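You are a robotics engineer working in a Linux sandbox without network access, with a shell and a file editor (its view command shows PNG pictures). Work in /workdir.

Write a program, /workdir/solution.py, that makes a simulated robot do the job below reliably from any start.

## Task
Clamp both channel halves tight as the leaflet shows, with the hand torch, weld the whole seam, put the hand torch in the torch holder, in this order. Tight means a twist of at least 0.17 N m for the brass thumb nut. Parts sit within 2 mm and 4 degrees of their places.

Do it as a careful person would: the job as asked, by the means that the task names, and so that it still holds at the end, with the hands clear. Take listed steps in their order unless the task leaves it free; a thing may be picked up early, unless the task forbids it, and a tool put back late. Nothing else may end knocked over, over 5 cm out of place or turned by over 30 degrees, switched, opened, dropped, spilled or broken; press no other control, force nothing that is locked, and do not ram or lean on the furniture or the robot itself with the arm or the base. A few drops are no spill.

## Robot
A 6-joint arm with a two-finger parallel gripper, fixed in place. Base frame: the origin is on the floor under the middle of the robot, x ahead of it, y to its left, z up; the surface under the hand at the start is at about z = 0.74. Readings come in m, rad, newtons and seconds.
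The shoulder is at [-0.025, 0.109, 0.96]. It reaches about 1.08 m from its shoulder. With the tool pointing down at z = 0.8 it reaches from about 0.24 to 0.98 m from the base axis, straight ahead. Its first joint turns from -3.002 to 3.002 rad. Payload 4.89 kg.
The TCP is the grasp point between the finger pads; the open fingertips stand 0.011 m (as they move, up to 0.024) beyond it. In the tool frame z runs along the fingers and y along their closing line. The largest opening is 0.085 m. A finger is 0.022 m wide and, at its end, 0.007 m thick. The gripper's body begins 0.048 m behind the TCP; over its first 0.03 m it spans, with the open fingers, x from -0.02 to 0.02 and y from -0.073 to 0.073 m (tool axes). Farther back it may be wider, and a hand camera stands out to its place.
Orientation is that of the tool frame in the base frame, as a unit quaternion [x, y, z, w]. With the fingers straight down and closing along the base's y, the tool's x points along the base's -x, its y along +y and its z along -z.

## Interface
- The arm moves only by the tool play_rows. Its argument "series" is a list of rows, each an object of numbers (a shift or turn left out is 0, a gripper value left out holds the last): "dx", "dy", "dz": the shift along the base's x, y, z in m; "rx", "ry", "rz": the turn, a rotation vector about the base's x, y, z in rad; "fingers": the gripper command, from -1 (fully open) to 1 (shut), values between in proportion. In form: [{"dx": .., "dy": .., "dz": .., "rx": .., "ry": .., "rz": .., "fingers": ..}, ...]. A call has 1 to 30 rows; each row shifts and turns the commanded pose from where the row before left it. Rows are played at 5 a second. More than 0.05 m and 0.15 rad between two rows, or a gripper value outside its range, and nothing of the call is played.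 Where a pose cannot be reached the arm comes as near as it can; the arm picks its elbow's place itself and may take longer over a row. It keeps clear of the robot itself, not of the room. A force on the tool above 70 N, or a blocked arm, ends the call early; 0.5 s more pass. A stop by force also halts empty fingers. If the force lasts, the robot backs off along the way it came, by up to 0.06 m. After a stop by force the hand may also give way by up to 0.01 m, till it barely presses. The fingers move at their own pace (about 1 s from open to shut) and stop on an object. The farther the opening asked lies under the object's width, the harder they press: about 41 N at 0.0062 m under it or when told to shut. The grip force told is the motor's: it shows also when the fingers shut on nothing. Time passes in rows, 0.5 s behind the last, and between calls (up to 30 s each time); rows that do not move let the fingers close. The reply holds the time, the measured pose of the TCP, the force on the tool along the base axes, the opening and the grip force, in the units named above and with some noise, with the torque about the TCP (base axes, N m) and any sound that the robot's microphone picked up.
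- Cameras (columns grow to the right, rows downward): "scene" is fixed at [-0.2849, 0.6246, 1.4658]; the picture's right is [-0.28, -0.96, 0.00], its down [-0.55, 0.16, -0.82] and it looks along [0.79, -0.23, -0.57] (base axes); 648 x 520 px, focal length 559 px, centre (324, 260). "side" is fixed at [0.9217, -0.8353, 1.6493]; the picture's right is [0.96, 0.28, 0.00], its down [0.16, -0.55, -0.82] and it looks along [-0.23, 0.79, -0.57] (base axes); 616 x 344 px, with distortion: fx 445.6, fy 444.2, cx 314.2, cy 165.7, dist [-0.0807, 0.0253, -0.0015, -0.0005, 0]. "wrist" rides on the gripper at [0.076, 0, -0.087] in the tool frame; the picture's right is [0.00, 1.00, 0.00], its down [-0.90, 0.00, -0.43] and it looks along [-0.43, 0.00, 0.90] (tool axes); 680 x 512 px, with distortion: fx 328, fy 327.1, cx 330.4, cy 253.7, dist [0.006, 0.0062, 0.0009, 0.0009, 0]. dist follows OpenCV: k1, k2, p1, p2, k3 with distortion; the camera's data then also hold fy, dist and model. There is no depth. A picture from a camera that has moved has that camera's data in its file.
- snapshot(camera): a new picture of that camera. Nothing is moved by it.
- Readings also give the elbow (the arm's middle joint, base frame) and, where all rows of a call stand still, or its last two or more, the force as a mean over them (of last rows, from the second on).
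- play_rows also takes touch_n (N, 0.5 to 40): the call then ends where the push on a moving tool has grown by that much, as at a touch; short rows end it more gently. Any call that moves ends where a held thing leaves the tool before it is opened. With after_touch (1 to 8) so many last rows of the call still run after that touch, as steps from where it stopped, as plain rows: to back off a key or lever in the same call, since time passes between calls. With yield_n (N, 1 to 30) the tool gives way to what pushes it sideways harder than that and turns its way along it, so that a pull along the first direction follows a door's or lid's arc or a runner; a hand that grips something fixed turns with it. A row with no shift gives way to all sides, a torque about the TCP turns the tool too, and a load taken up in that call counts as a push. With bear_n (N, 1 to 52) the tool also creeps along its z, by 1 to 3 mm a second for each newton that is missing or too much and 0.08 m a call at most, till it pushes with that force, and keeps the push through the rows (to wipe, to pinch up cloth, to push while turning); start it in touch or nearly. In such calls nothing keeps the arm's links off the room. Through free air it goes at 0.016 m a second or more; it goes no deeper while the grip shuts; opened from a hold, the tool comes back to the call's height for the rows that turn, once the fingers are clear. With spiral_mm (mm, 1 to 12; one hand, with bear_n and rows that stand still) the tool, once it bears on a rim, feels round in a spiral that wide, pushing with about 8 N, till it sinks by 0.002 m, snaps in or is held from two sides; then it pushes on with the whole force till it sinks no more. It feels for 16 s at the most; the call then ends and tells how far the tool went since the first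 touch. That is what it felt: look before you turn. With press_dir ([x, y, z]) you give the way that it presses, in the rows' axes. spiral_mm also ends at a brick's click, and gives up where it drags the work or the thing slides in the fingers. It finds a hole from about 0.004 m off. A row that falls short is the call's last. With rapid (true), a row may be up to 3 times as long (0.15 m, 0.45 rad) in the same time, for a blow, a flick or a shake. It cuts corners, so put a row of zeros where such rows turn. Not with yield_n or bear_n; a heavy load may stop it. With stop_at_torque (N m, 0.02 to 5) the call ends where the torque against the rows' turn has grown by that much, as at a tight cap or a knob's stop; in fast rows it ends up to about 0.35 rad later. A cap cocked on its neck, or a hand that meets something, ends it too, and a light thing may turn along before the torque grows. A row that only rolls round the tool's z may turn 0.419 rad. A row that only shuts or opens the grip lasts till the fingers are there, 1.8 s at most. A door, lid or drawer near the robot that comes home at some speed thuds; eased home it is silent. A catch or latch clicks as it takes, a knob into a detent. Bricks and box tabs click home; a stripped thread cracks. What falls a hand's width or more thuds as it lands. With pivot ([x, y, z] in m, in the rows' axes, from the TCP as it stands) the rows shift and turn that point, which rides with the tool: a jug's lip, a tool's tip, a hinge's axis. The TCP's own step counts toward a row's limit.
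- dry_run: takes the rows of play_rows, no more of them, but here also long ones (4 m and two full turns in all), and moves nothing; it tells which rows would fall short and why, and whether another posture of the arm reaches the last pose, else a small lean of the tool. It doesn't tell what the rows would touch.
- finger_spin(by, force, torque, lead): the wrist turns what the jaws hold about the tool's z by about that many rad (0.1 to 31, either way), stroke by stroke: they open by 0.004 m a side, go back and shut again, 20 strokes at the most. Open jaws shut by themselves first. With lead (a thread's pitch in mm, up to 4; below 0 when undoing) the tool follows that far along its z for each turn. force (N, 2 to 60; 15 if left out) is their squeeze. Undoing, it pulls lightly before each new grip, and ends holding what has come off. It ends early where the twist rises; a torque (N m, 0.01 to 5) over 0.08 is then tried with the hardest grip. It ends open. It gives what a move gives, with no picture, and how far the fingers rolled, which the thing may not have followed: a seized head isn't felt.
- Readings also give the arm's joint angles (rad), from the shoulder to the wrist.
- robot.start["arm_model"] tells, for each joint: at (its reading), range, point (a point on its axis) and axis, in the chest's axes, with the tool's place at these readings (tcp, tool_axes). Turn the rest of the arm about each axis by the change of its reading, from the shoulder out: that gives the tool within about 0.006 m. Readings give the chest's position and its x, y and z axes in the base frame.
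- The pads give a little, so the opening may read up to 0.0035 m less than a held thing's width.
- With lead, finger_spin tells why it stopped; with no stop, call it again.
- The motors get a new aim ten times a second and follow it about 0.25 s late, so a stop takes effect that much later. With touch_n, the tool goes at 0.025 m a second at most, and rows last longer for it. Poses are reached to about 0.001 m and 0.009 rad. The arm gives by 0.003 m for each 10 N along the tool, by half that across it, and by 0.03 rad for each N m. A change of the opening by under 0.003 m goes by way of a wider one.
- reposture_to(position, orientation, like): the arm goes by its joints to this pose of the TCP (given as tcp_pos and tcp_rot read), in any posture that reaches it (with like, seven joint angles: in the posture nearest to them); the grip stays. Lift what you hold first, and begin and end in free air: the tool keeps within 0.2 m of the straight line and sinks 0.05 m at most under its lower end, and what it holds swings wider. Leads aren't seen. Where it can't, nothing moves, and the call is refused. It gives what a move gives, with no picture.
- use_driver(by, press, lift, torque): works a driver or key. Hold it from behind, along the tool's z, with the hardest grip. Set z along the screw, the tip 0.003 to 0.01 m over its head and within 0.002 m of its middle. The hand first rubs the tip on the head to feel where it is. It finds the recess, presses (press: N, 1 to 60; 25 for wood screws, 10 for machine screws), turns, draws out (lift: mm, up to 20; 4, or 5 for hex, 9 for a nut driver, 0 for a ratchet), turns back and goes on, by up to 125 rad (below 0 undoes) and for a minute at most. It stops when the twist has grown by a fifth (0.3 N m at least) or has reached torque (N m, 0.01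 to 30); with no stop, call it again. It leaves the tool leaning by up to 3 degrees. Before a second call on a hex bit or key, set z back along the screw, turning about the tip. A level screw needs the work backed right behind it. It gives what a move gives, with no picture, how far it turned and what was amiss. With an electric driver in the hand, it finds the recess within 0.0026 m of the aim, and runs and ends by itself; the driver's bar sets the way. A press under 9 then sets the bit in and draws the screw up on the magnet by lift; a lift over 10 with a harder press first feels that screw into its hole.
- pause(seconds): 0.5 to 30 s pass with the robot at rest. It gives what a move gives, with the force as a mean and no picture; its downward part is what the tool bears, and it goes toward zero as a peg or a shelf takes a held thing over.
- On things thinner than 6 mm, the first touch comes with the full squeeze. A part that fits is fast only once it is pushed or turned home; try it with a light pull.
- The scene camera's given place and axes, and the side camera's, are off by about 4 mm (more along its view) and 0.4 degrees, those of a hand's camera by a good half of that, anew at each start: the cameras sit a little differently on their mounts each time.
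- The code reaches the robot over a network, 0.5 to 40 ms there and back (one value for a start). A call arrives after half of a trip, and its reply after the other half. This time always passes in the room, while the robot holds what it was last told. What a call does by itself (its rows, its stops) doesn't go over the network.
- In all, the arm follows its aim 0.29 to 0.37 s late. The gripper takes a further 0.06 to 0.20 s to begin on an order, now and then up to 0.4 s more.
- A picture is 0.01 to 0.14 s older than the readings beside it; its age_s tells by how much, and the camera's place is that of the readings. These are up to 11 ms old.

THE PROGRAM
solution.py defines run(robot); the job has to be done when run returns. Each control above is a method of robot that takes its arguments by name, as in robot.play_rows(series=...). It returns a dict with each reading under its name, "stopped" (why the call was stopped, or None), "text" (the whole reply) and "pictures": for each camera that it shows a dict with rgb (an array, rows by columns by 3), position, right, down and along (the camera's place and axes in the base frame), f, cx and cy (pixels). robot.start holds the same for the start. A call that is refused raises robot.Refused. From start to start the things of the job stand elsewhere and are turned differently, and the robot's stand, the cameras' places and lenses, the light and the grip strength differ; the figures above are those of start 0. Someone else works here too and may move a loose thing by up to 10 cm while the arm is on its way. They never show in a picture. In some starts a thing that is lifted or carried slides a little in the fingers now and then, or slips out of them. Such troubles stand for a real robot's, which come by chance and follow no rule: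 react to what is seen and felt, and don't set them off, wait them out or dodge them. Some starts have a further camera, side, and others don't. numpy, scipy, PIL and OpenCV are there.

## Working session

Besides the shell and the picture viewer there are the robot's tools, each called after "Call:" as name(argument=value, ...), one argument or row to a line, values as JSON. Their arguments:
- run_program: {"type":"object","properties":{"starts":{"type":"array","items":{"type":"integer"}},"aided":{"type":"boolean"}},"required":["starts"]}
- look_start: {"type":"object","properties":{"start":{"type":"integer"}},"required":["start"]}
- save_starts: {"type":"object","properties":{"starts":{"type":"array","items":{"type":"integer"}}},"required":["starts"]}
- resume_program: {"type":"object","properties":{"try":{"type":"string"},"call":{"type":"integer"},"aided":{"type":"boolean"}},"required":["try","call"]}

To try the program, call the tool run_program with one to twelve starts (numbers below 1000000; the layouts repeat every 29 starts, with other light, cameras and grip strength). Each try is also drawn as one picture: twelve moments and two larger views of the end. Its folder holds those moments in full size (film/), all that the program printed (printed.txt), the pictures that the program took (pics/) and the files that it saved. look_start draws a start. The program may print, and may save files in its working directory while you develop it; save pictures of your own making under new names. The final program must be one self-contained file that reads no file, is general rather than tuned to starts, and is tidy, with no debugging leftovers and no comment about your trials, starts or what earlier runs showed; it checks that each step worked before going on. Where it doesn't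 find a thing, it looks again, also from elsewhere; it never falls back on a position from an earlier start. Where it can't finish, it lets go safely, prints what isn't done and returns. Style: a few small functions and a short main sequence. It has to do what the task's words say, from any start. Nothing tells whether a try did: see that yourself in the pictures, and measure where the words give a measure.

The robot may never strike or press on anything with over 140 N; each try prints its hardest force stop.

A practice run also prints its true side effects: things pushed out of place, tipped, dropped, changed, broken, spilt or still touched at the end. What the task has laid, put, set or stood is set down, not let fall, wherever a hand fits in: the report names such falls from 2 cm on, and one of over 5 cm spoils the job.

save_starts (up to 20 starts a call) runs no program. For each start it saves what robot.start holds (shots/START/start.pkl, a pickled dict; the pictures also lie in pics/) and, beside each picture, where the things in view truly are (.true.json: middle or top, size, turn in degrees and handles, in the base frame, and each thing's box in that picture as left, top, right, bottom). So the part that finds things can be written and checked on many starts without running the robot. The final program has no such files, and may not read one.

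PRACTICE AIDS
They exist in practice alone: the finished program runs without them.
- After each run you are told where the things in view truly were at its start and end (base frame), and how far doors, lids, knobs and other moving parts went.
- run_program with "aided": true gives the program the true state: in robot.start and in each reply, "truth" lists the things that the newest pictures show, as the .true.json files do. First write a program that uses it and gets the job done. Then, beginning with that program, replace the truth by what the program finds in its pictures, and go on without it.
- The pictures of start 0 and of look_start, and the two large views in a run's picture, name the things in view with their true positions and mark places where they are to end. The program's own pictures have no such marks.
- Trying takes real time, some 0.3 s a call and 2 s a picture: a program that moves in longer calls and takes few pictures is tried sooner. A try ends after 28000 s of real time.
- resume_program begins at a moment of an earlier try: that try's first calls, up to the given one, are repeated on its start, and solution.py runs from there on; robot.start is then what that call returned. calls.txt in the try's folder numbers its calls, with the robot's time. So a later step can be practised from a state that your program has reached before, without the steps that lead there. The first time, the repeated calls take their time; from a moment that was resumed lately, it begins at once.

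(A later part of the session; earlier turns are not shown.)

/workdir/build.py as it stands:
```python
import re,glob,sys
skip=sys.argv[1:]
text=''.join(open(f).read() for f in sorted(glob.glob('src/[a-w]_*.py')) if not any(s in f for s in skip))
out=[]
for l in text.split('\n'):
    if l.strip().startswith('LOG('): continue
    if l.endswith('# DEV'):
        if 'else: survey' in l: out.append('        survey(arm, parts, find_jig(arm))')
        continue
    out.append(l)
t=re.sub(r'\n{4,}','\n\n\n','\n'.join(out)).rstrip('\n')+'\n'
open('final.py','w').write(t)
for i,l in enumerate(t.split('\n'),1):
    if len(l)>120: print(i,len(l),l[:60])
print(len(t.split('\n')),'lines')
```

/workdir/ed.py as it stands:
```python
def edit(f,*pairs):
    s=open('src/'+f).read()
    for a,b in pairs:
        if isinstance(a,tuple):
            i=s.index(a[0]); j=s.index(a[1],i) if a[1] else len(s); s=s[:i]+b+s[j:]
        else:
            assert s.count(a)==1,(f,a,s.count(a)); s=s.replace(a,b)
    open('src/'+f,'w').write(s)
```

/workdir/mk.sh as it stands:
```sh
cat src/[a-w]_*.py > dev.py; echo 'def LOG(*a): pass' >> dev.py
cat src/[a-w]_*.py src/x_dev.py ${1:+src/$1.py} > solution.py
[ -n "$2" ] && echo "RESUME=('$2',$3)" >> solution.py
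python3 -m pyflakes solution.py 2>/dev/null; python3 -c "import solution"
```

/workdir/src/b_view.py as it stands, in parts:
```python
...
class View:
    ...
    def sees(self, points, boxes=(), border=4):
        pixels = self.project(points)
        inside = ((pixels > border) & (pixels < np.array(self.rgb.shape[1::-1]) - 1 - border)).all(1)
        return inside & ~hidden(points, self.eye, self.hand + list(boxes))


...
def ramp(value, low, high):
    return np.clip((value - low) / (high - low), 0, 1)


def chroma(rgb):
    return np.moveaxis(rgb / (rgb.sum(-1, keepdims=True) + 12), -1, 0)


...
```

```bash
cd /workdir && cat src/h_jig.py src/i_nuts.py; sed -n 90,302p src/e_parts.py
```

```text
# ---------------------------------------------------------------- setting up the jig

class Place:
    """Where a part belongs on the jig, and from how high above it the part has to be guided in."""

    def __init__(self, shape, where, rim):
        self.shape, self.where, self.rim = shape, where, rim
        self.goals = [where] if shape is HALF else [where, where @ spin("z", 180)]


NUT_SEAT = 39
PLACES = ([Place(COPPER, shift(z=10), 10)]
          + [Place(STOP, shift(0, HOLE_Y * j, 22.5), 8) for j in (1, -1)]
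          + [Place(HALF, shift(0, 27.5 * j, 31) @ spin("z", 90 - 90 * j), 15) for j in (1, -1)]
          + [Place(BAR, shift(0, STUD_Y * j, 24), 20) for j in (1, -1)]
          + [Place(NUT, shift(STUD_X * i, STUD_Y * j, NUT_SEAT), 8) for j in (1, -1) for i in (1, -1)])


def height_over(arm, goal):
    """How far the held part is above its goal, the give of the arm aside."""
    return (arm.pose @ arm.held.grip)[2, 3] - goal[2, 3]


def feel_in(arm, goal, rim, search):
    """Bear the held part on its place and feel round till it sinks in."""
    arm.align(shift(z=rim + 2) @ goal @ inv(arm.held.grip))
    return arm.follow([], 5, bear_n=10, spiral_mm=search)


def lay_against_stop(arm, goal, rim, search):
    """Lower a channel half clear of its stop, draw it out against the stop and let it down between its pegs."""
    outward = 2.5 * goal[:3, 1]
    for along in (0, search / 3, -search / 3):
        arm.align(shift(*-outward) @ shift(along, 0, rim + 3) @ goal @ inv(arm.held.grip))
        if not arm.move(shift(z=1.5 - rim) @ arm.aim, 3, touch_n=5):
            arm.move(shift(*1.6 * outward) @ arm.aim, 1, touch_n=3)
            arm.move(shift(z=-8) @ arm.aim, 1, touch_n=6)
        LOG("laid", difference(arm.pose @ arm.held.grip, goal))
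        if height_over(arm, goal) < 1.8:
            return
        arm.move(shift(z=rim) @ arm.aim, 5)


def check_seated(arm, parts, part, goal):
    """Make sure by looking that a part sits in its place; from other sides too if in doubt."""
    views, others = [arm.look()], screens(goal[:3, 3], parts, part)
    for again in (False, True, True):
        if again:
            yaws = yaw_and_lean(arm.pose)[0] + np.array([90, -90, 60, -60])
            tool = viewpoint(arm, apply(goal, part.shape.points[::9]), obstacles(parts), 35, 200, yaws)
            views.append(look_from(arm, tool, obstacles(parts)))
        where = fit(part.shape, goal, views, LEVEL, others, SEARCH[2:])
        free = fit(part.shape, where, views, np.array([5, 5, 5, 0.3, 3, 3]), others, FINE)
        miss, score = difference(where, goal), agreement(part.shape, where, views, others)
        LOG("seated", miss, score, difference(free, goal))
        if (score > 0.6 - 0.1 * again and norm(miss[:2]) < 1.7 and abs(miss[5]) < 2
                and abs(free[2, 3] - goal[2, 3]) < 1.8):
            part.where = where
            return
    raise Trouble(f"the {part.shape.name} does not sit in its place")


def install(arm, parts, place):
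    """Fetch a part and seat it on the jig."""
    goal, opening = fetch(arm, parts, place.shape, place.goals)
    part, guide = arm.held, lay_against_stop if place.shape is HALF else feel_in
    for search in (3, 6):
        carry(arm, parts, shift(z=place.rim + 7) @ goal)
        guide(arm, goal, place.rim, search)
        LOG("guided", difference(arm.pose @ part.grip, goal), arm.force)
        check_held(arm)
        if height_over(arm, goal) < 3:
            release(arm, opening)
            check_seated(arm, parts, part, goal)
            part.place = place
            return
        arm.move(shift(z=place.rim + 7 - height_over(arm, goal)) @ arm.aim, 5)
    raise Trouble(f"the {place.shape.name} does not go in")




# ---------------------------------------------------------------- the nuts

PITCH = 1.25
STROKE = 280


def over_nut(arm, nut):
    """The hand's pose round a nut on its stud, wound back for a stroke."""
    return hand_pose(nut.at + (0, 0, tip_reach(22) - 2.5), arm.easy_yaw(nut.at) + STROKE / 2)


def roll(arm, degrees, pace, opening, **options):
    """Set the fingers, then roll the hand about its own axis; clockwise from above is positive."""
    count = int(abs(degrees) / pace) + 1
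    return arm.follow([arm.aim @ spin("z", degrees * i / count) for i in range(count + 1)], 0, opening, **options)


def twist(arm, nut, degrees, pace, opening, torque):
    """Turn a nut clockwise. Returns by how many degrees, and whether the twist rose to the torque."""
    before = yaw_and_lean(arm.pose)[0]
    stopped = roll(arm, degrees, pace, opening, stop_at_torque=torque)
    turned = (before - yaw_and_lean(arm.pose)[0] + 20) % 360 - 20
    LOG("stroke", turned, arm.opening, arm.force, arm.pose[:3, 3], stopped)
    if abs(arm.opening - 21.5) > 3:
        raise Trouble("the nut is not between the fingers")
    arm.held, nut.where = None, shift(*nut.at[:2], max(nut.at[2] - PITCH * turned / 360, NUT_SEAT))
    return turned, "torque" in (stopped or "")


def wind_back(arm, nut, degrees):
    roll(arm, -degrees, 23.5, 31)
    arm.move(over_nut(arm, nut))


def spin_down(arm, nut, degrees):
    """Turn a free-running nut by this much, stroke by stroke."""
    count = int(np.ceil(degrees / STROKE))
    for _ in range(count):
        wind_back(arm, nut, twist(arm, nut, degrees / count, 23.5, 19, 0.15)[0])


def nut_gap(arm, parts, nut):
    """See how far a nut on its stud is above its seat."""
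    views, others = [arm.look()], screens(nut.at, parts, nut)
    upright = np.array([0.1, 0.1, 10, 0.001, 0.001, 0.001])
    tried = [fit(NUT, shift(*nut.at[:2], NUT_SEAT + z), views, upright, others, FINE) for z in range(0, 11, 2)]
    score, where = max(((agreement(NUT, w, views, others), w) for w in tried), key=lambda t: t[0])
    LOG("nut gap", where[:3, 3], score, nut.at, arm.pose[:3, 3])
    if score < 0.4:
        raise Trouble("the nut is not on its stud")
    nut.where = shift(*nut.at[:2], where[2, 3])
    return where[2, 3] - NUT_SEAT


def start_nut(arm, parts, place):
    """Fetch a nut, feel it on to its stud and give it the first turns."""
    fetch(arm, parts, NUT, None)
    nut = arm.held
    wound = arm.easy_yaw(place.where[:3, 3]) + STROKE / 2
    goal = place.where @ spin("z", wound - yaw_and_lean(nut.grasp.hold)[0])
    for search in (3, 5):
        carry(arm, parts, shift(z=place.rim + 7) @ goal)
        if tilt_of(DOWN @ nut.grip) > 10:
            raise Trouble("the nut has turned in the fingers")
        caught = feel_in(arm, goal, place.rim, search)
        LOG("guided", difference(arm.pose @ nut.grip, goal), arm.force)
        check_held(arm)
        strained, miss = norm(arm.reply["contact_force"][:2]) > 6.5, difference(arm.pose @ nut.grip, goal)
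        if (caught or strained or norm(miss[:2]) < 1.2) and abs(miss[2] - place.rim + 1) < 3:
            break
        arm.move(shift(z=8) @ arm.aim, 5)
    else:
        raise Trouble("the nut does not find its stud")
    nut.where = shift(z=place.rim - 0.5) @ place.where
    if strained:
        wind_back(arm, nut, 0)
    else:
        arm.move(hand_pose(arm.pose[:3, 3] - (0, 0, 1), wound))
    spin_down(arm, nut, 3 * STROKE)
    if not 1.5 < nut_gap(arm, parts, nut) < place.rim - 1.3:
        raise Trouble("the nut has not caught its thread")
    nut.place = place


def reach_for_nut(arm, parts, nut):
    """Bring the open fingers round a nut on its stud."""
    tool = over_nut(arm, nut)
    if norm(arm.pose[:2, 3] - tool[:2, 3]) > 3 or arm.pose[2, 3] > tool[2, 3] + 3:
        travel(arm, tool @ shift(z=-20), obstacles(parts), 31, rest=1)
        if arm.move(tool, 5, touch_n=10):
            raise Trouble("the fingers met something by the nut")


def run_down(arm, parts, nut):
    """Turn a nut down till it nearly touches the bar; any farther and it would lever the bar's other end up."""
    reach_for_nut(arm, parts, nut)
    for allowed in (1.6, 1.6, 3):
        spin_down(arm, nut, 360 * (nut.at[2] - NUT_SEAT - 0.9) / PITCH)
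        if nut_gap(arm, parts, nut) < allowed:
            return
    if nut.at[2] > NUT_SEAT + 6.5:
        nut.place, nut.is_stuck = None, True
    raise Trouble("the nut does not run down")


def tighten(arm, parts, nut):
    """Turn a nut with the hardest grip till it has twice taken a twist well over the task's 0.17 N m.

    The pads slip round the knurl at about 0.009 N m for each newton of grip, so a weak grip asks less.
    """
    reach_for_nut(arm, parts, nut)
    met = 0
    for _ in range(6):
        arm.fingers(0)
        torque, turned = float(np.clip(0.008 * arm.reply["grasp_force"], 0.19, 0.24)), 0
        while met < 2 and turned < 190:
            degrees, rose = twist(arm, nut, 235 - turned, 8, None, torque)
            met, turned = met + rose, turned + max(degrees, 5)
        wind_back(arm, nut, turned)
        if met == 2:
            if nut_gap(arm, parts, nut) > 1.8:
                raise Trouble("the nut binds above its seat")
            return
    raise Trouble("the nut does not come tight")
    cells = np.stack(np.meshgrid(*[np.arange(-size, size + 1) * CELL] * 2), -1)
    best = (0, None)
    for yaw in range(0, 180, 180 if length == width else max(3, 500 // length)):
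        gap = (abs(cells @ spin("z", yaw)[:2, :2]) - (length / 2, width / 2)).max(-1)
        inside, rim = gap <= 0, (gap > 3) & (gap < 9)
        kernel = inside / inside.sum() - 0.6 * rim / rim.sum()
        for x, y, w, h, area in stats[1:]:
            if area * CELL ** 2 > 0.25 * length * width:
                score = cv2.filter2D(shown[y:y + h, x:x + w], -1, kernel, borderType=cv2.BORDER_CONSTANT)
                row, column = np.unravel_index(score.argmax(), score.shape)
                if score.max() > best[0]:
                    best = (score.max(), shift(*GRID[y + row, x + column], height) @ spin("z", yaw))
    return best


def settled(shape, where, parts=()):
    """The pose let down on to what the station and the seated parts have under it."""
    points = apply(where, shape.points)
    floor = np.zeros(len(points))
    for place, half in JIG + RACKS + HOLDER[:1] + boxes_of(p for p in parts if p.place and p.shape is not NUT):
        over = (abs(points[:, :2] - place[:2, 3]) < np.maximum(half[:2] - 4, 2)).all(1)
        floor[over] = np.maximum(floor[over], place[2, 3] + half[2])
    return shift(z=(floor - points[:, 2]).max()) @ where


def screens(point, parts, but=None):
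    """The boxes that may hide a thing at this point."""
    close = near(JIG + RACKS, point, 40) + near(boxes_of(parts, but), point, 150)
    return SCREENS + [(where, half - 0.6) for where, half in close]


def best_views(views, shape, where, others, most):
    points = apply(where, shape.points[::5])
    worth = [v.sees(points, others).mean() ** 2 / norm(v.eye - where[:3, 3]) for v in views]
    return [views[i] for i in np.argsort(worth)[::-1][:most] if worth[i] > 0]


def likeness(shape, where, views, others):
    """The agreement, lessened for a nut whose broad end is not evenly lit: its other end has a step there."""
    face, evens = apply(where, NUT_FACE), []
    for view in views if shape is NUT else ():
        sight = view.eye - where[:3, 3]
        if sight @ where[:3, 2] > 0.7 * norm(sight) and view.sees(face[:, -1], others).all():
            red = sample(view.rgb, view.project(face))[..., 0]
            evens.append(np.mean(np.ptp(red, axis=1) < 0.2 * np.median(red)))
    return agreement(shape, where, views, others) * (0.7 + 0.3 * ramp(max(evens, default=1), 0.3, 0.6))


def identify(shape, spot, views, parts, but=None):
    """Try each way that the shape can rest or lean at this spot. Returns the best one's agreement and pose."""
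    others = screens(spot[:3, 3], parts, but)
    solid = JIG + RACKS + [BENCH] + boxes_of(parts, but)
    views = best_views(views, shape, spot, others, 4)
    if not views:
        return 0, spot

    def rated(guess, looseness, passes, doubt=0):
        where = fit(shape, guess, views, looseness, others, passes)
        sunk = -distance(apply(where, shape.points), solid).min()
        return likeness(shape, where, views, others) - doubt - 0.3 * ramp(sunk, 2, 6), where

    def ranked(rated_poses):
        return sorted(rated_poses, key=lambda t: -t[0])

    guesses = [settled(shape, spot @ rest, parts) for rest in shape.rests]
    guesses += [shift(z=-8) @ g for g in guesses if apply(g, shape.points)[:, 2].min() > 11]
    tried = ranked(rated(g, LEVEL, SEARCH[1:]) for g in guesses)
    tried = ranked(tried + [rated(where, FREE, SEARCH[2:] + FINE[1:], 0.07) for _, where in tried[:2]])
    if tried[0][0] < SURE and (shape.is_round or apply(guesses[0], shape.points)[:, 2].min() > 2):
        count = 2 if shape.is_round else None
        turns = [spin(axis, a) @ rest for axis in "xy" for a in (15, -15) for rest in shape.rests[:count]]
        tried += [rated(spot @ turn, FREE, SEARCH, 0.07) for turn in turns + shape.rests[2:] * shape.is_round]
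    return ranked(tried)[0]


def sightings(shape, views, parts, height):
    """The poses, with their agreement, of what has the shape's colour and size at about this height."""
    shown = evidence(shape, views, [p for p in parts if p.shape.colour is shape.colour], height)
    for _ in range(shape.count + 2):
        match, spot = best_spot(shape, shown, height)
        if match < 0.3:
            return
        yield identify(shape, spot, views, parts)
        gap = (abs((GRID - spot[:2, 3]) @ spot[:2, :2]) - np.array(shape.footprint[:2]) / 2).max(-1)
        shown[gap < 3] = 0


def missing(parts, shape):
    return shape.count - sum(part.shape is shape for part in parts)


def discover(parts, views):
    """Add the parts that the views show and the list lacks; doubtful ones only when no height shows better."""
    doubtful = []

    def add(shape, score, where):
        overlap = distance(apply(where, shape.points), boxes_of(p for p in parts if p.shape is shape)) < 1
        if missing(parts, shape) and overlap.mean() < 0.3:
            parts.append(Part(shape, where, views))
            parts[-1].is_sure = score > SURE and tilt_of(where) < 0.1 and not shape.is_round

    for lift, shape in itertools.product((0, 14, 28, 42), KINDS):
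        for score, where in sightings(shape, views, parts, shape.footprint[2] + lift) if missing(parts, shape) else ():
            LOG("discover", shape.name, lift, score, where[:3, 3], heading(where), tilt_of(where))
            if score > SURE:
                add(shape, score, where)
            elif score > 0.52:
                doubtful.append((shape, score, where))
            if not missing(parts, shape):
                break
    for sighting in sorted(doubtful, key=lambda t: -t[1]):
        add(*sighting)


def still_there(part, parts, views):
    """Refine the part's pose in new views. False if they show that it has gone or moved."""
    others = screens(part.at, parts, part)
    views = best_views(views, part.shape, part.where, others, 3)
    if sum(visible_edges(v, part.shape, part.where, others)[3].sum() for v in views) < 25:
        return True
    where = fit(part.shape, part.where, views, LEVEL, others, SEARCH[1:])
    miss, score = difference(where, part.where), agreement(part.shape, where, views, others)
    LOG("still there", part.shape.name, miss, score)
    least = 0.3 if part.shape is FALLEN else 0.5
    if score < least or norm(miss[:3]) > 4 or abs(miss[5]) > 3 + 12 * part.shape.is_round:
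        return False
    if part.place is None:
        part.where = where
    return True


ROUNDS = [[(-300, -70, 90), (-300, -300, 90), (0, -300, 90), (250, -260, 90), (450, -200, 90), (450, -40, 90),
           (220, -20, 90), (0, 30, 90)],
          [(-150, 0, 180), (-400, -180, 150), (-150, -340, 90), (150, -340, 90), (480, -300, 60), (520, 40, 120),
           (200, 120, 30), (60, 140, 90), (60, -100, 0)]]


def places_near(arm, point):
    """Three poses from which the camera sees the bench around a point, from different sides."""
    ring = np.c_[circle(70, *point[:2], 8), np.full(8, 20)]
    for yaws in ((60, 90, 120), (150, 180, 210), (30, 0, -30)):
        with contextlib.suppress(Unreachable):
            yield viewpoint(arm, ring, STATION + CLUTTER, 20, 260, yaws)


def places_over(arm, spots):
    for x, y, yaw in spots:
        with contextlib.suppress(Unreachable):
            yield camera_at(arm, x, y, 350, yaw)


def looks(arm, tools, boxes):
    """The views from those of the poses that the hand can get to."""
    views = []
    for tool in tools:
        with contextlib.suppress(Trouble):
            views.append(look_from(arm, tool, boxes))
    return views


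def shows_whole(view, part):
    return norm(view.eye - part.at) < 420 and view.sees(apply(part.where, part.shape.points[::5])).mean() > 0.9


def survey(arm, parts, views=(), around=None):
    """Look over the bench and bring the list of parts up to date; from more places while one is missing."""
    views = list(views)
    rounds = [places_over(arm, spots) for spots in ROUNDS]
    for tools in rounds if around is None else [places_near(arm, around)] + rounds:
        views += looks(arm, tools, STATION + CLUTTER)
        parts[:] = [p for p in parts if p.place or still_there(p, parts, [v for v in views if shows_whole(v, p)])]
        discover(parts, views)
        if not any(missing(parts, shape) for shape in KINDS):
            return


def best_pose(part, parts):
    """The likeness and pose of a part in its views: refined, at rest, or found afresh near by."""
    shape, others = part.shape, screens(part.at, parts, part)
    views = best_views(part.views, shape, part.where, others, 4)
    refined = fit(shape, part.where, views, FREE, others, SEARCH[2:])
    tried = [identify(shape, shift(*part.at) @ spin("z", heading(part.where)), part.views, parts, part),
             (likeness(shape, refined, views, others) - 0.07, refined)]
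    if max(score for score, _ in tried) < 0.62:
        height = shape.footprint[2] + max(0, apply(part.where, shape.points)[:, 2].min())
        afresh = sightings(shape, part.views[-2:], [p for p in parts if p is not part], height)
        tried += [(score - 0.07, where) for score, where in afresh if norm(where[:3, 3] - part.at) < 35]
    return max(tried, key=lambda t: t[0])


def inspect(arm, parts, part):
    """Look at a part from near by to see how it lies: from two sides unless it plainly stands upright."""
    yaws, length = np.arange(0, 360, 30), part.shape.footprint[0]
    for slant in () if part.is_sure else (38, 20):
        points = apply(part.where, part.shape.points[::9])
        try:
            tool = viewpoint(arm, points, obstacles(parts), slant, 160 + length / 4, yaws)
            part.views.append(look_from(arm, tool, obstacles(parts)))
        except Unreachable:
            continue
        score, where = best_pose(part, parts)
        LOG("inspect", part.shape.name, where[:3, 3], tilt_of(where), score)
        last, others = part.views[-1:], screens(part.at, parts, part)
        latest = agreement(part.shape, fit(part.shape, where, last, LEVEL, others, FINE), last, others)
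        if score < 0.45 or latest < 0.35:
            parts.remove(part)
            raise Trouble(f"the {part.shape.name} is not where it was")
        part.where = where
        if score > 0.75 and tilt_of(where) < 0.1 and len(part.views) > 1:
            break
        yaws = yaws[abs(wrap(yaws - yaw_and_lean(tool)[0])) > 70]
    if part.shape in (COPPER, BAR) and tilt_of(part.where) > 100:
        part.where = part.where @ spin("x", 180)
```

```bash
cd /workdir && grep -n "on_level" -A7 src/b_view.py; grep -n "def is_red\b" -A4 src/*.py; grep -n "def is_red(" -A4 src/*.py;  grep -n "def is_steel" -A4 src/*.py
```

```text
45:    def on_level(self, pixels, z):
46-        """Where the pixels' rays meet the height z."""
47-        matrix = np.array([[self.focal[0], 0, self.centre[0]], [0, self.focal[1], self.centre[1]], [0, 0, 1]])
48-        flat = cv2.undistortPoints(np.array(pixels, float).reshape(-1, 1, 2), matrix, self.dist)[:, 0]
49-        rays = np.c_[flat, np.ones(len(flat))] @ self.pose[:3, :3].T
50-        return self.eye + rays * ((z - self.eye[2]) / np.minimum(rays[:, 2], -1e-3))[:, None]
51-
52-    def sees(self, points, boxes=(), border=4):
src/b_view.py:86:def is_red(rgb):
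src/b_view.py-87-    red, green, blue = chroma(rgb)
src/b_view.py-88-    return ramp(red - green, 0.1, 0.3)
src/b_view.py-89-
src/b_view.py-90-
src/b_view.py:86:def is_red(rgb):
src/b_view.py-87-    red, green, blue = chroma(rgb)
src/b_view.py-88-    return ramp(red - green, 0.1, 0.3)
src/b_view.py-89-
src/b_view.py-90-
src/b_view.py:105:def is_steel(rgb):
src/b_view.py-106-    red, green, blue = chroma(rgb)
src/b_view.py-107-    return ramp(blue - red, -0.038, -0.012) * (1 - ramp(blue - red, 0.06, 0.24)) * ramp(rgb[..., 2], 50, 105)
src/b_view.py-108-
src/b_view.py-109-
```

```bash
cd /workdir && cat > /tmp/e.py <<'EOF'
from ed import edit
s=open('src/b_view.py').read()
a=s.index("    def on_level"); b=s.index("    def sees(")
s=s[:a]+s[b:]
s=s.replace("    red, green, blue = chroma(rgb)\n    return ramp(red - green, 0.1, 0.3)","    red, green, _ = chroma(rgb)\n    return ramp(red - green, 0.1, 0.3)")
s=s.replace("    red, green, blue = chroma(rgb)\n    return ramp(blue - red, -0.038","    red, _, blue = chroma(rgb)\n    return ramp(blue - red, -0.038")
open('src/b_view.py','w').write(s)
EOF
PYTHONPATH=. python3 /tmp/e.py && python3 build.py && python3 /tmp/unused.py && sh mk.sh
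```

```text
1950 lines
unused globals []
undefined set()
[(22, 'travel'), (23, 'inspect'), (23, 'visible_edges'), (25, 'free_pose'), (25, 'identify'), (26, 'spot_jig'), (27, 'rescue_torch'), (27, 'start_nut')]
```

Call:
run_program(
  starts=[80,84,85,86],
  aided=true,
)

```text
start 80: the program ran to its end; ended at 1109 s after 555 calls; force stops 0; side effects: none; picture: runs/039_start80/film.png
truly, at the start (base frame, m): copper backing bar middle [0.9, -0.049, 0.757], turned -93.0 degrees; side stop middle [1.015, -0.178, 0.751], turned -149.0 degrees; steel channel half middle [0.515, 0.114, 0.756], turned 15.0 degrees; blue hold-down bar middle [0.833, 0.32, 0.756], turned 97.0 degrees; side stop middle [0.733, -0.511, 0.751], turned 7.0 degrees; steel channel half middle [0.672, 0.24, 0.756], turned -88.0 degrees; blue hold-down bar middle [0.881, 0.23, 0.758], turned -90.0 degrees; brass thumb nut middle [0.625, -0.15, 0.749], turned -156.0 degrees; brass thumb nut middle [0.643, -0.249, 0.749], turned -126.0 degrees; brass thumb nut middle [0.741, -0.213, 0.749], turned 93.0 degrees; brass thumb nut middle [0.668, -0.115, 0.749], turned -116.0 degrees; hand torch middle [0.766, -0.395, 0.829], turned -90.0 degrees; seam jig middle [0.765, -0.05, 0.759], turned -90.0 degrees; torch holder top [0.745, -0.395, 0.747], turned -90.0 degrees
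truly, at the end (base frame, m): copper backing bar middle [0.765, -0.05, 0.75], turned -90.0 degrees; side stop middle [0.827, -0.05, 0.758], turned 90.0 degrees; steel channel half middle [0.793, -0.05, 0.771], turned -90.0 degrees; blue hold-down bar middle [0.742, -0.049, 0.764], turned -90.0 degrees; side stop middle [0.703, -0.05, 0.758], turned -90.0 degrees; steel channel half middle [0.737, -0.049, 0.771], turned 90.0 degrees; blue hold-down bar middle [0.789, -0.051, 0.764], turned -90.0 degrees; brass thumb nut middle [0.741, -0.155, 0.779], turned -50.0 degrees; brass thumb nut middle [0.741, 0.055, 0.779], turned -24.0 degrees; brass thumb nut middle [0.789, 0.055, 0.779], turned -60.0 degrees; brass thumb nut middle [0.789, -0.155, 0.779], turned -34.0 degrees; hand torch middle [0.767, -0.394, 0.829], turned -90.0 degrees; seam jig middle [0.765, -0.05, 0.759], turned -90.0 degrees; torch holder top [0.745, -0.395, 0.747], turned -90.0 degrees; hand torch cable middle [0.971, -0.283, 0.773]
[107] TROUBLE the channel half is not in the fingers
[171] TROUBLE the channel half does not sit in its place

start 84: the program ran to its end; ended at 1043 s after 479 calls; force stops 0; side effects: none; picture: runs/039_start84/film.png
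truly, at the start (base frame, m): copper backing bar middle [0.9, -0.15, 0.757], turned -90.0 degrees; side stop middle [0.83, -0.375, 0.755], turned -90.0 degrees; steel channel half middle [0.606, 0.074, 0.756], turned -156.0 degrees; blue hold-down bar middle [0.829, 0.13, 0.758], turned -90.0 degrees; side stop middle [0.989, -0.123, 0.751], turned 31.0 degrees; steel channel half middle [0.752, 0.146, 0.756], turned -83.0 degrees; blue hold-down bar middle [0.881, 0.13, 0.758], turned -90.0 degrees; brass thumb nut middle [0.593, -0.246, 0.749], turned -163.0 degrees; brass thumb nut middle [0.649, -0.377, 0.751], turned -90.0 degrees; brass thumb nut middle [0.73, -0.587, 0.749], turned -144.0 degrees; brass thumb nut middle [0.61, -0.429, 0.749], turned -115.0 degrees; hand torch middle [0.766, -0.495, 0.829], turned -90.0 degrees; seam jig middle [0.765, -0.15, 0.759], turned -90.0 degrees; torch holder top [0.745, -0.495, 0.747], turned -90.0 degrees
truly, at the end (base frame, m): copper backing bar middle [0.765, -0.15, 0.75], turned -90.0 degrees; side stop middle [0.703, -0.15, 0.758], turned -90.0 degrees; steel channel half middle [0.793, -0.15, 0.771], turned -90.0 degrees; blue hold-down bar middle [0.789, -0.151, 0.764], turned 90.0 degrees; side stop middle [0.827, -0.15, 0.758], turned -90.0 degrees; steel channel half middle [0.737, -0.15, 0.771], turned 90.0 degrees; blue hold-down bar middle [0.74, -0.15, 0.764], turned 90.0 degrees; brass thumb nut middle [0.789, -0.255, 0.779], turned -58.0 degrees; brass thumb nut middle [0.789, -0.045, 0.779], turned -29.0 degrees; brass thumb nut middle [0.741, -0.045, 0.779], turned -48.0 degrees; brass thumb nut middle [0.741, -0.255, 0.779], turned 28.0 degrees; hand torch middle [0.766, -0.494, 0.829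], turned -90.0 degrees; seam jig middle [0.765, -0.15, 0.759], turned -90.0 degrees; torch holder top [0.745, -0.495, 0.747], turned -90.0 degrees; hand torch cable middle [0.971, -0.383, 0.773]

start 85: the program ran to its end; ended at 1273 s after 561 calls; force stops 0; side effects: none; picture: runs/039_start85/film.png
truly, at the start (base frame, m): copper backing bar middle [0.636, 0.495, 0.757], turned -45.0 degrees; side stop middle [0.5, 0.168, 0.751], turned 135.0 degrees; steel channel half middle [0.27, 0.394, 0.756], turned -167.0 degrees; blue hold-down bar middle [0.388, 0.643, 0.758], turned -45.0 degrees; side stop middle [0.781, 0.322, 0.755], turned -45.0 degrees; steel channel half middle [0.31, 0.615, 0.756], turned -40.0 degrees; blue hold-down bar middle [0.425, 0.68, 0.758], turned -45.0 degrees; brass thumb nut middle [0.662, 0.171, 0.761], turned 48.0 degrees; brass thumb nut middle [0.723, 0.28, 0.761], turned -10.0 degrees; brass thumb nut middle [0.842, 0.148, 0.749], turned -124.0 degrees; brass thumb nut middle [0.749, 0.187, 0.751], turned 48.0 degrees; hand torch middle [0.786, 0.156, 0.829], turned -45.0 degrees; seam jig middle [0.541, 0.4, 0.759], turned -45.0 degrees; torch holder top [0.771, 0.141, 0.747], turned -45.0 degrees
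truly, at the end (base frame, m): copper backing bar middle [0.541, 0.399, 0.75], turned -45.0 degrees; side stop middle [0.585, 0.444, 0.758], turned 135.0 degrees; steel channel half middle [0.56, 0.419, 0.771], turned -45.0 degrees; blue hold-down bar middle [0.558, 0.415, 0.764], turned 135.0 degrees; side stop middle [0.497, 0.355, 0.758], turned -45.0 degrees; steel channel half middle [0.521, 0.379, 0.771], turned 135.0 degrees; blue hold-down bar middle [0.524, 0.382, 0.764], turned 135.0 degrees; brass thumb nut middle [0.484, 0.491, 0.779], turned -114.0 degrees; brass thumb nut middle [0.632, 0.342, 0.779], turned 49.0 degrees; brass thumb nut middle [0.45, 0.457, 0.779], turned 27.0 degrees; brass thumb nut middle [0.598, 0.308, 0.779], turned -118.0 degrees; hand torch middle [0.784, 0.156, 0.829], turned -45.0 degrees; seam jig middle [0.541, 0.4, 0.759], turned -45.0 degrees; torch holder top [0.771, 0.141, 0.747], turned -45.0 degrees; hand torch cable middle [0.851, 0.38, 0.773]
[170] TROUBLE stopped in row 9: the held thing left the tool; the commanded pose is now the measured one
[217] TROUBLE the thumb nut is not where it was
[279] TROUBLE stopped in row 19: the held thing left the tool; the commanded pose is now the measured one

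start 86: the program ran to its end; ended at 1257 s after 559 calls; force stops 0; side effects: none; picture: runs/039_start86/film.png
truly, at the start (base frame, m): copper backing bar middle [0.707, 0.424, 0.757], turned -45.0 degrees; side stop middle [0.729, 0.512, 0.751], turned -45.0 degrees; steel channel half middle [0.379, 0.237, 0.756], turned -75.0 degrees; blue hold-down bar middle [0.459, 0.572, 0.758], turned -45.0 degrees; side stop middle [0.852, 0.251, 0.755], turned -45.0 degrees; steel channel half middle [0.311, 0.526, 0.756], turned 109.0 degrees; blue hold-down bar middle [0.496, 0.609, 0.758], turned -45.0 degrees; brass thumb nut middle [0.515, 0.184, 0.749], turned -18.0 degrees; brass thumb nut middle [0.569, 0.192, 0.749], turned -156.0 degrees; brass thumb nut middle [0.812, -0.026, 0.749], turned 6.0 degrees; brass thumb nut middle [0.816, 0.21, 0.761], turned -168.0 degrees; hand torch middle [0.856, 0.085, 0.829], turned -45.0 degrees; seam jig middle [0.612, 0.329, 0.759], turned -45.0 degrees; torch holder top [0.841, 0.071, 0.747], turned -45.0 degrees; hand torch cable middle [0.921, 0.332, 0.773]
truly, at the end (base frame, m): copper backing bar middle [0.612, 0.328, 0.75], turned -45.0 degrees; side stop middle [0.656, 0.373, 0.758], turned 135.0 degrees; steel channel half middle [0.632, 0.348, 0.771], turned -45.0 degrees; blue hold-down bar middle [0.628, 0.345, 0.764], turned 135.0 degrees; side stop middle [0.567, 0.285, 0.758], turned -45.0 degrees; steel channel half middle [0.592, 0.309, 0.771], turned 135.0 degrees; blue hold-down bar middle [0.595, 0.312, 0.764], turned 135.0 degrees; brass thumb nut middle [0.554, 0.42, 0.779], turned 69.0 degrees; brass thumb nut middle [0.703, 0.271, 0.779], turned -39.0 degrees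; brass thumb nut middle [0.521, 0.386, 0.779], turned 79.0 degrees; brass thumb nut middle [0.669, 0.237, 0.779], turned -60.0 degrees; hand torch middle [0.857, 0.086, 0.829], turned -45.0 degrees; seam jig middle [0.612, 0.329, 0.759], turned -45.0 degrees; torch holder top [0.841, 0.071, 0.747], turned -45.0 degrees; hand torch cable middle [0.923, 0.309, 0.773]
[73] TROUBLE stopped in row 8: the held thing left the tool; the commanded pose is now the measured one
[210] TROUBLE stopped in row 9: the held thing left the tool; the commanded pose is now the measured one
[415] TROUBLE stopped in row 8: the held thing left the tool; the commanded pose is now the measured one
[452] TROUBLE stopped in row 27: the held thing left the tool; the commanded pose is now the measured one
```

```bash
cd /workdir; for s in 80 84 85 86; do echo == $s; grep "bare\|torch home\|torch down\|TROUBLE\|touch \[\|\] pass" runs/039_start$s/full.txt | cut -c1-130; done; cat runs/039_start86/printed.txt | tail -5; ls runs/039_start86 runs/039_start86/pics | head -30
```

```text
== 80
[107] TROUBLE the channel half is not in the fingers
[171] TROUBLE the channel half does not sit in its place
[523] torch home [ 0.18 -0.58  0.    0.    0.   -0.12] 0.97
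[538] touch [83.26  0.11 18.23] [ 1.4 -1.  -3.1]
[539] pass [-87.    -0.55  18.06] [ 2.1 -0.7  0. ]
[542] bare []
[551] torch down [-0.83  1.73  0.09  0.64  0.14  0.03] [ 0.2  0.2 -3. ]
[554] torch home [-0.33  0.63  0.    0.    0.    0.19] 0.96
== 84
[449] torch home [-0.09  0.75  0.    0.    0.   -0.08] 0.95
[461] touch [83.97 -0.66 17.93] [ 0.5 -0.5 -3.5]
[462] pass [-85.2   -1.71  17.55] [ 1.7 -0.4  1.5]
[465] bare []
[475] torch down [-0.44  0.79  0.38  0.03 -0.02 -0.15] [-0.3 -0.5 -3.1]
[478] torch home [-1.1   1.08  0.    0.   -0.   -0.1 ] 0.95
== 85
[170] TROUBLE stopped in row 9: the held thing left the tool; the commanded pose is now the measured one
[217] TROUBLE the thumb nut is not where it was
[279] TROUBLE stopped in row 19: the held thing left the tool; the commanded pose is now the measured one
[527] torch home [-0.27  0.78  0.    0.   -0.   -0.05] 0.94
[544] touch [83.4   1.33 17.23] [ 1.14 -0.85 -2.3 ]
[545] pass [-85.5   -1.28  16.91] [ 1.98 -0.56  2.11]
[548] bare []
[557] torch down [-0.9  -0.76 -0.03  0.06  0.04 -0.16] [-0.21 -1.07 -2.3 ]
[560] torch home [-0.78 -0.96  0.    0.   -0.   -0.01] 0.96
== 86
[73] TROUBLE stopped in row 8: the held thing left the tool; the commanded pose is now the measured one
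[210] TROUBLE stopped in row 9: the held thing left the tool; the commanded pose is now the measured one
[415] TROUBLE stopped in row 8: the held thing left the tool; the commanded pose is now the measured one
[452] TROUBLE stopped in row 27: the held thing left the tool; the commanded pose is now the measured one
[526] torch home [-0.24 -0.35  0.    0.   -0.    0.39] 0.93
[538] touch [83.65 -0.68 17.74] [ 0.35 -1.35 -2.2 ]
[539] pass [-85.88  -0.32  17.45] [ 1.05 -1.77  0.7 ]
[542] bare []
[555] torch down [-0.04  0.03  0.59 -0.02 -0.04 -0.15] [-0.99  0.71 -2.6 ]
[558] torch home [-0.12  0.44  0.    0.    0.   -0.58] 0.93
[73] TROUBLE stopped in row 8: the held thing left the tool; the commanded pose is now the measured one
[210] TROUBLE stopped in row 9: the held thing left the tool; the commanded pose is now the measured one
[415] TROUBLE stopped in row 8: the held thing left the tool; the commanded pose is now the measured one
[452] TROUBLE stopped in row 27: the held thing left the tool; the commanded pose is now the measured one
runs/039_start86:
calls.txt
film
film.png
full.txt
log.pkl
pics
printed.txt
solution.py
states.pkl
times.pkl

runs/039_start86/pics:
000_scene.json
000_scene.png
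000_side.json
000_side.png
000_wrist.json
000_wrist.png
001_scene.json
001_scene.png
004_wrist.json
004_wrist.png
006_wrist.json
006_wrist.png
009_wrist.json
009_wrist.png
011_wrist.json
011_wrist.png
014_wrist.json
```

View /workdir/runs/039_start86/film.png

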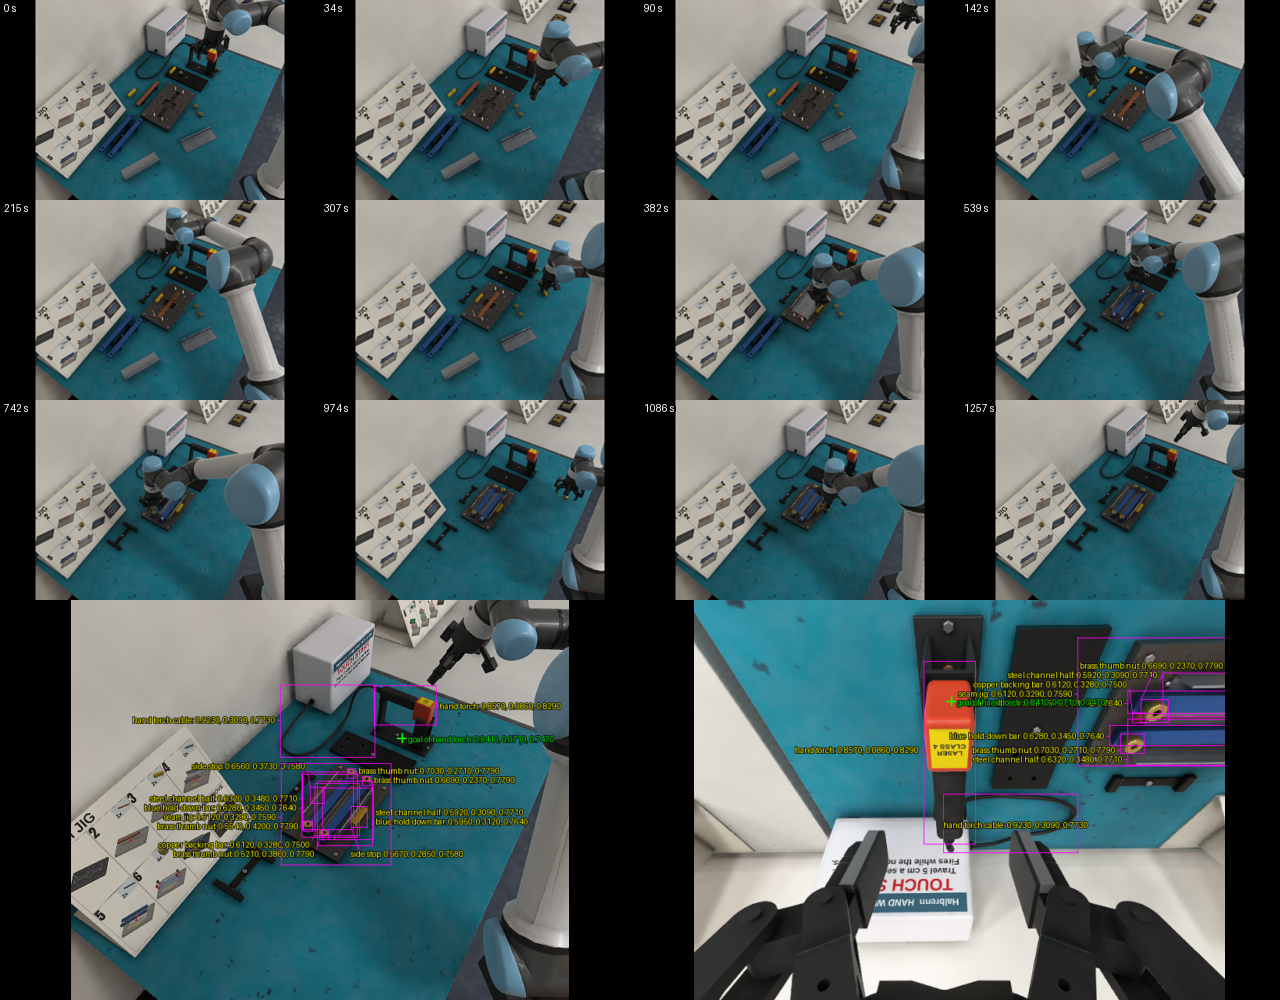

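```bash
cd /workdir && python3 build.py && cp final.py solution.py && python3 -c "import solution" && md5sum solution.py && mkdir -p keep && cp final.py keep/final_v1.py && sed -n 68,78p runs/039_start86/calls.txt | cut -c1-300; ls runs | sed 's/.*start//' | sort -n | uniq | tr '\n' ' '; ls shots | sort -n | tr '\n' ' '
```

```text
1950 lines
d8ce7f192c451113d73adca30033b744  solution.py
68 146.2 s play_rows
69 147.2 s play_rows
70 148.9 s play_rows
71 150.4 s play_rows
72 152.1 s play_rows
73 154.2 s play_rows
74 155.5 s play_rows
75 157.2 s play_rows
76 159.2 s play_rows
77 159.2 s snapshot
78 161.2 s play_rows
1 2 4 9 13 14 20 23 24 25 29 31 34 38 39 42 43 45 49 52 53 54 59 61 62 64 65 66 68 69 70 73 75 76 77 79 80 83 84 85 86 99 0 1 2 3 4 5 6 7 8 9 10 11 12 13 14 15 16 17 18 19 20 21 22 23 24 25 26 27 28 
```

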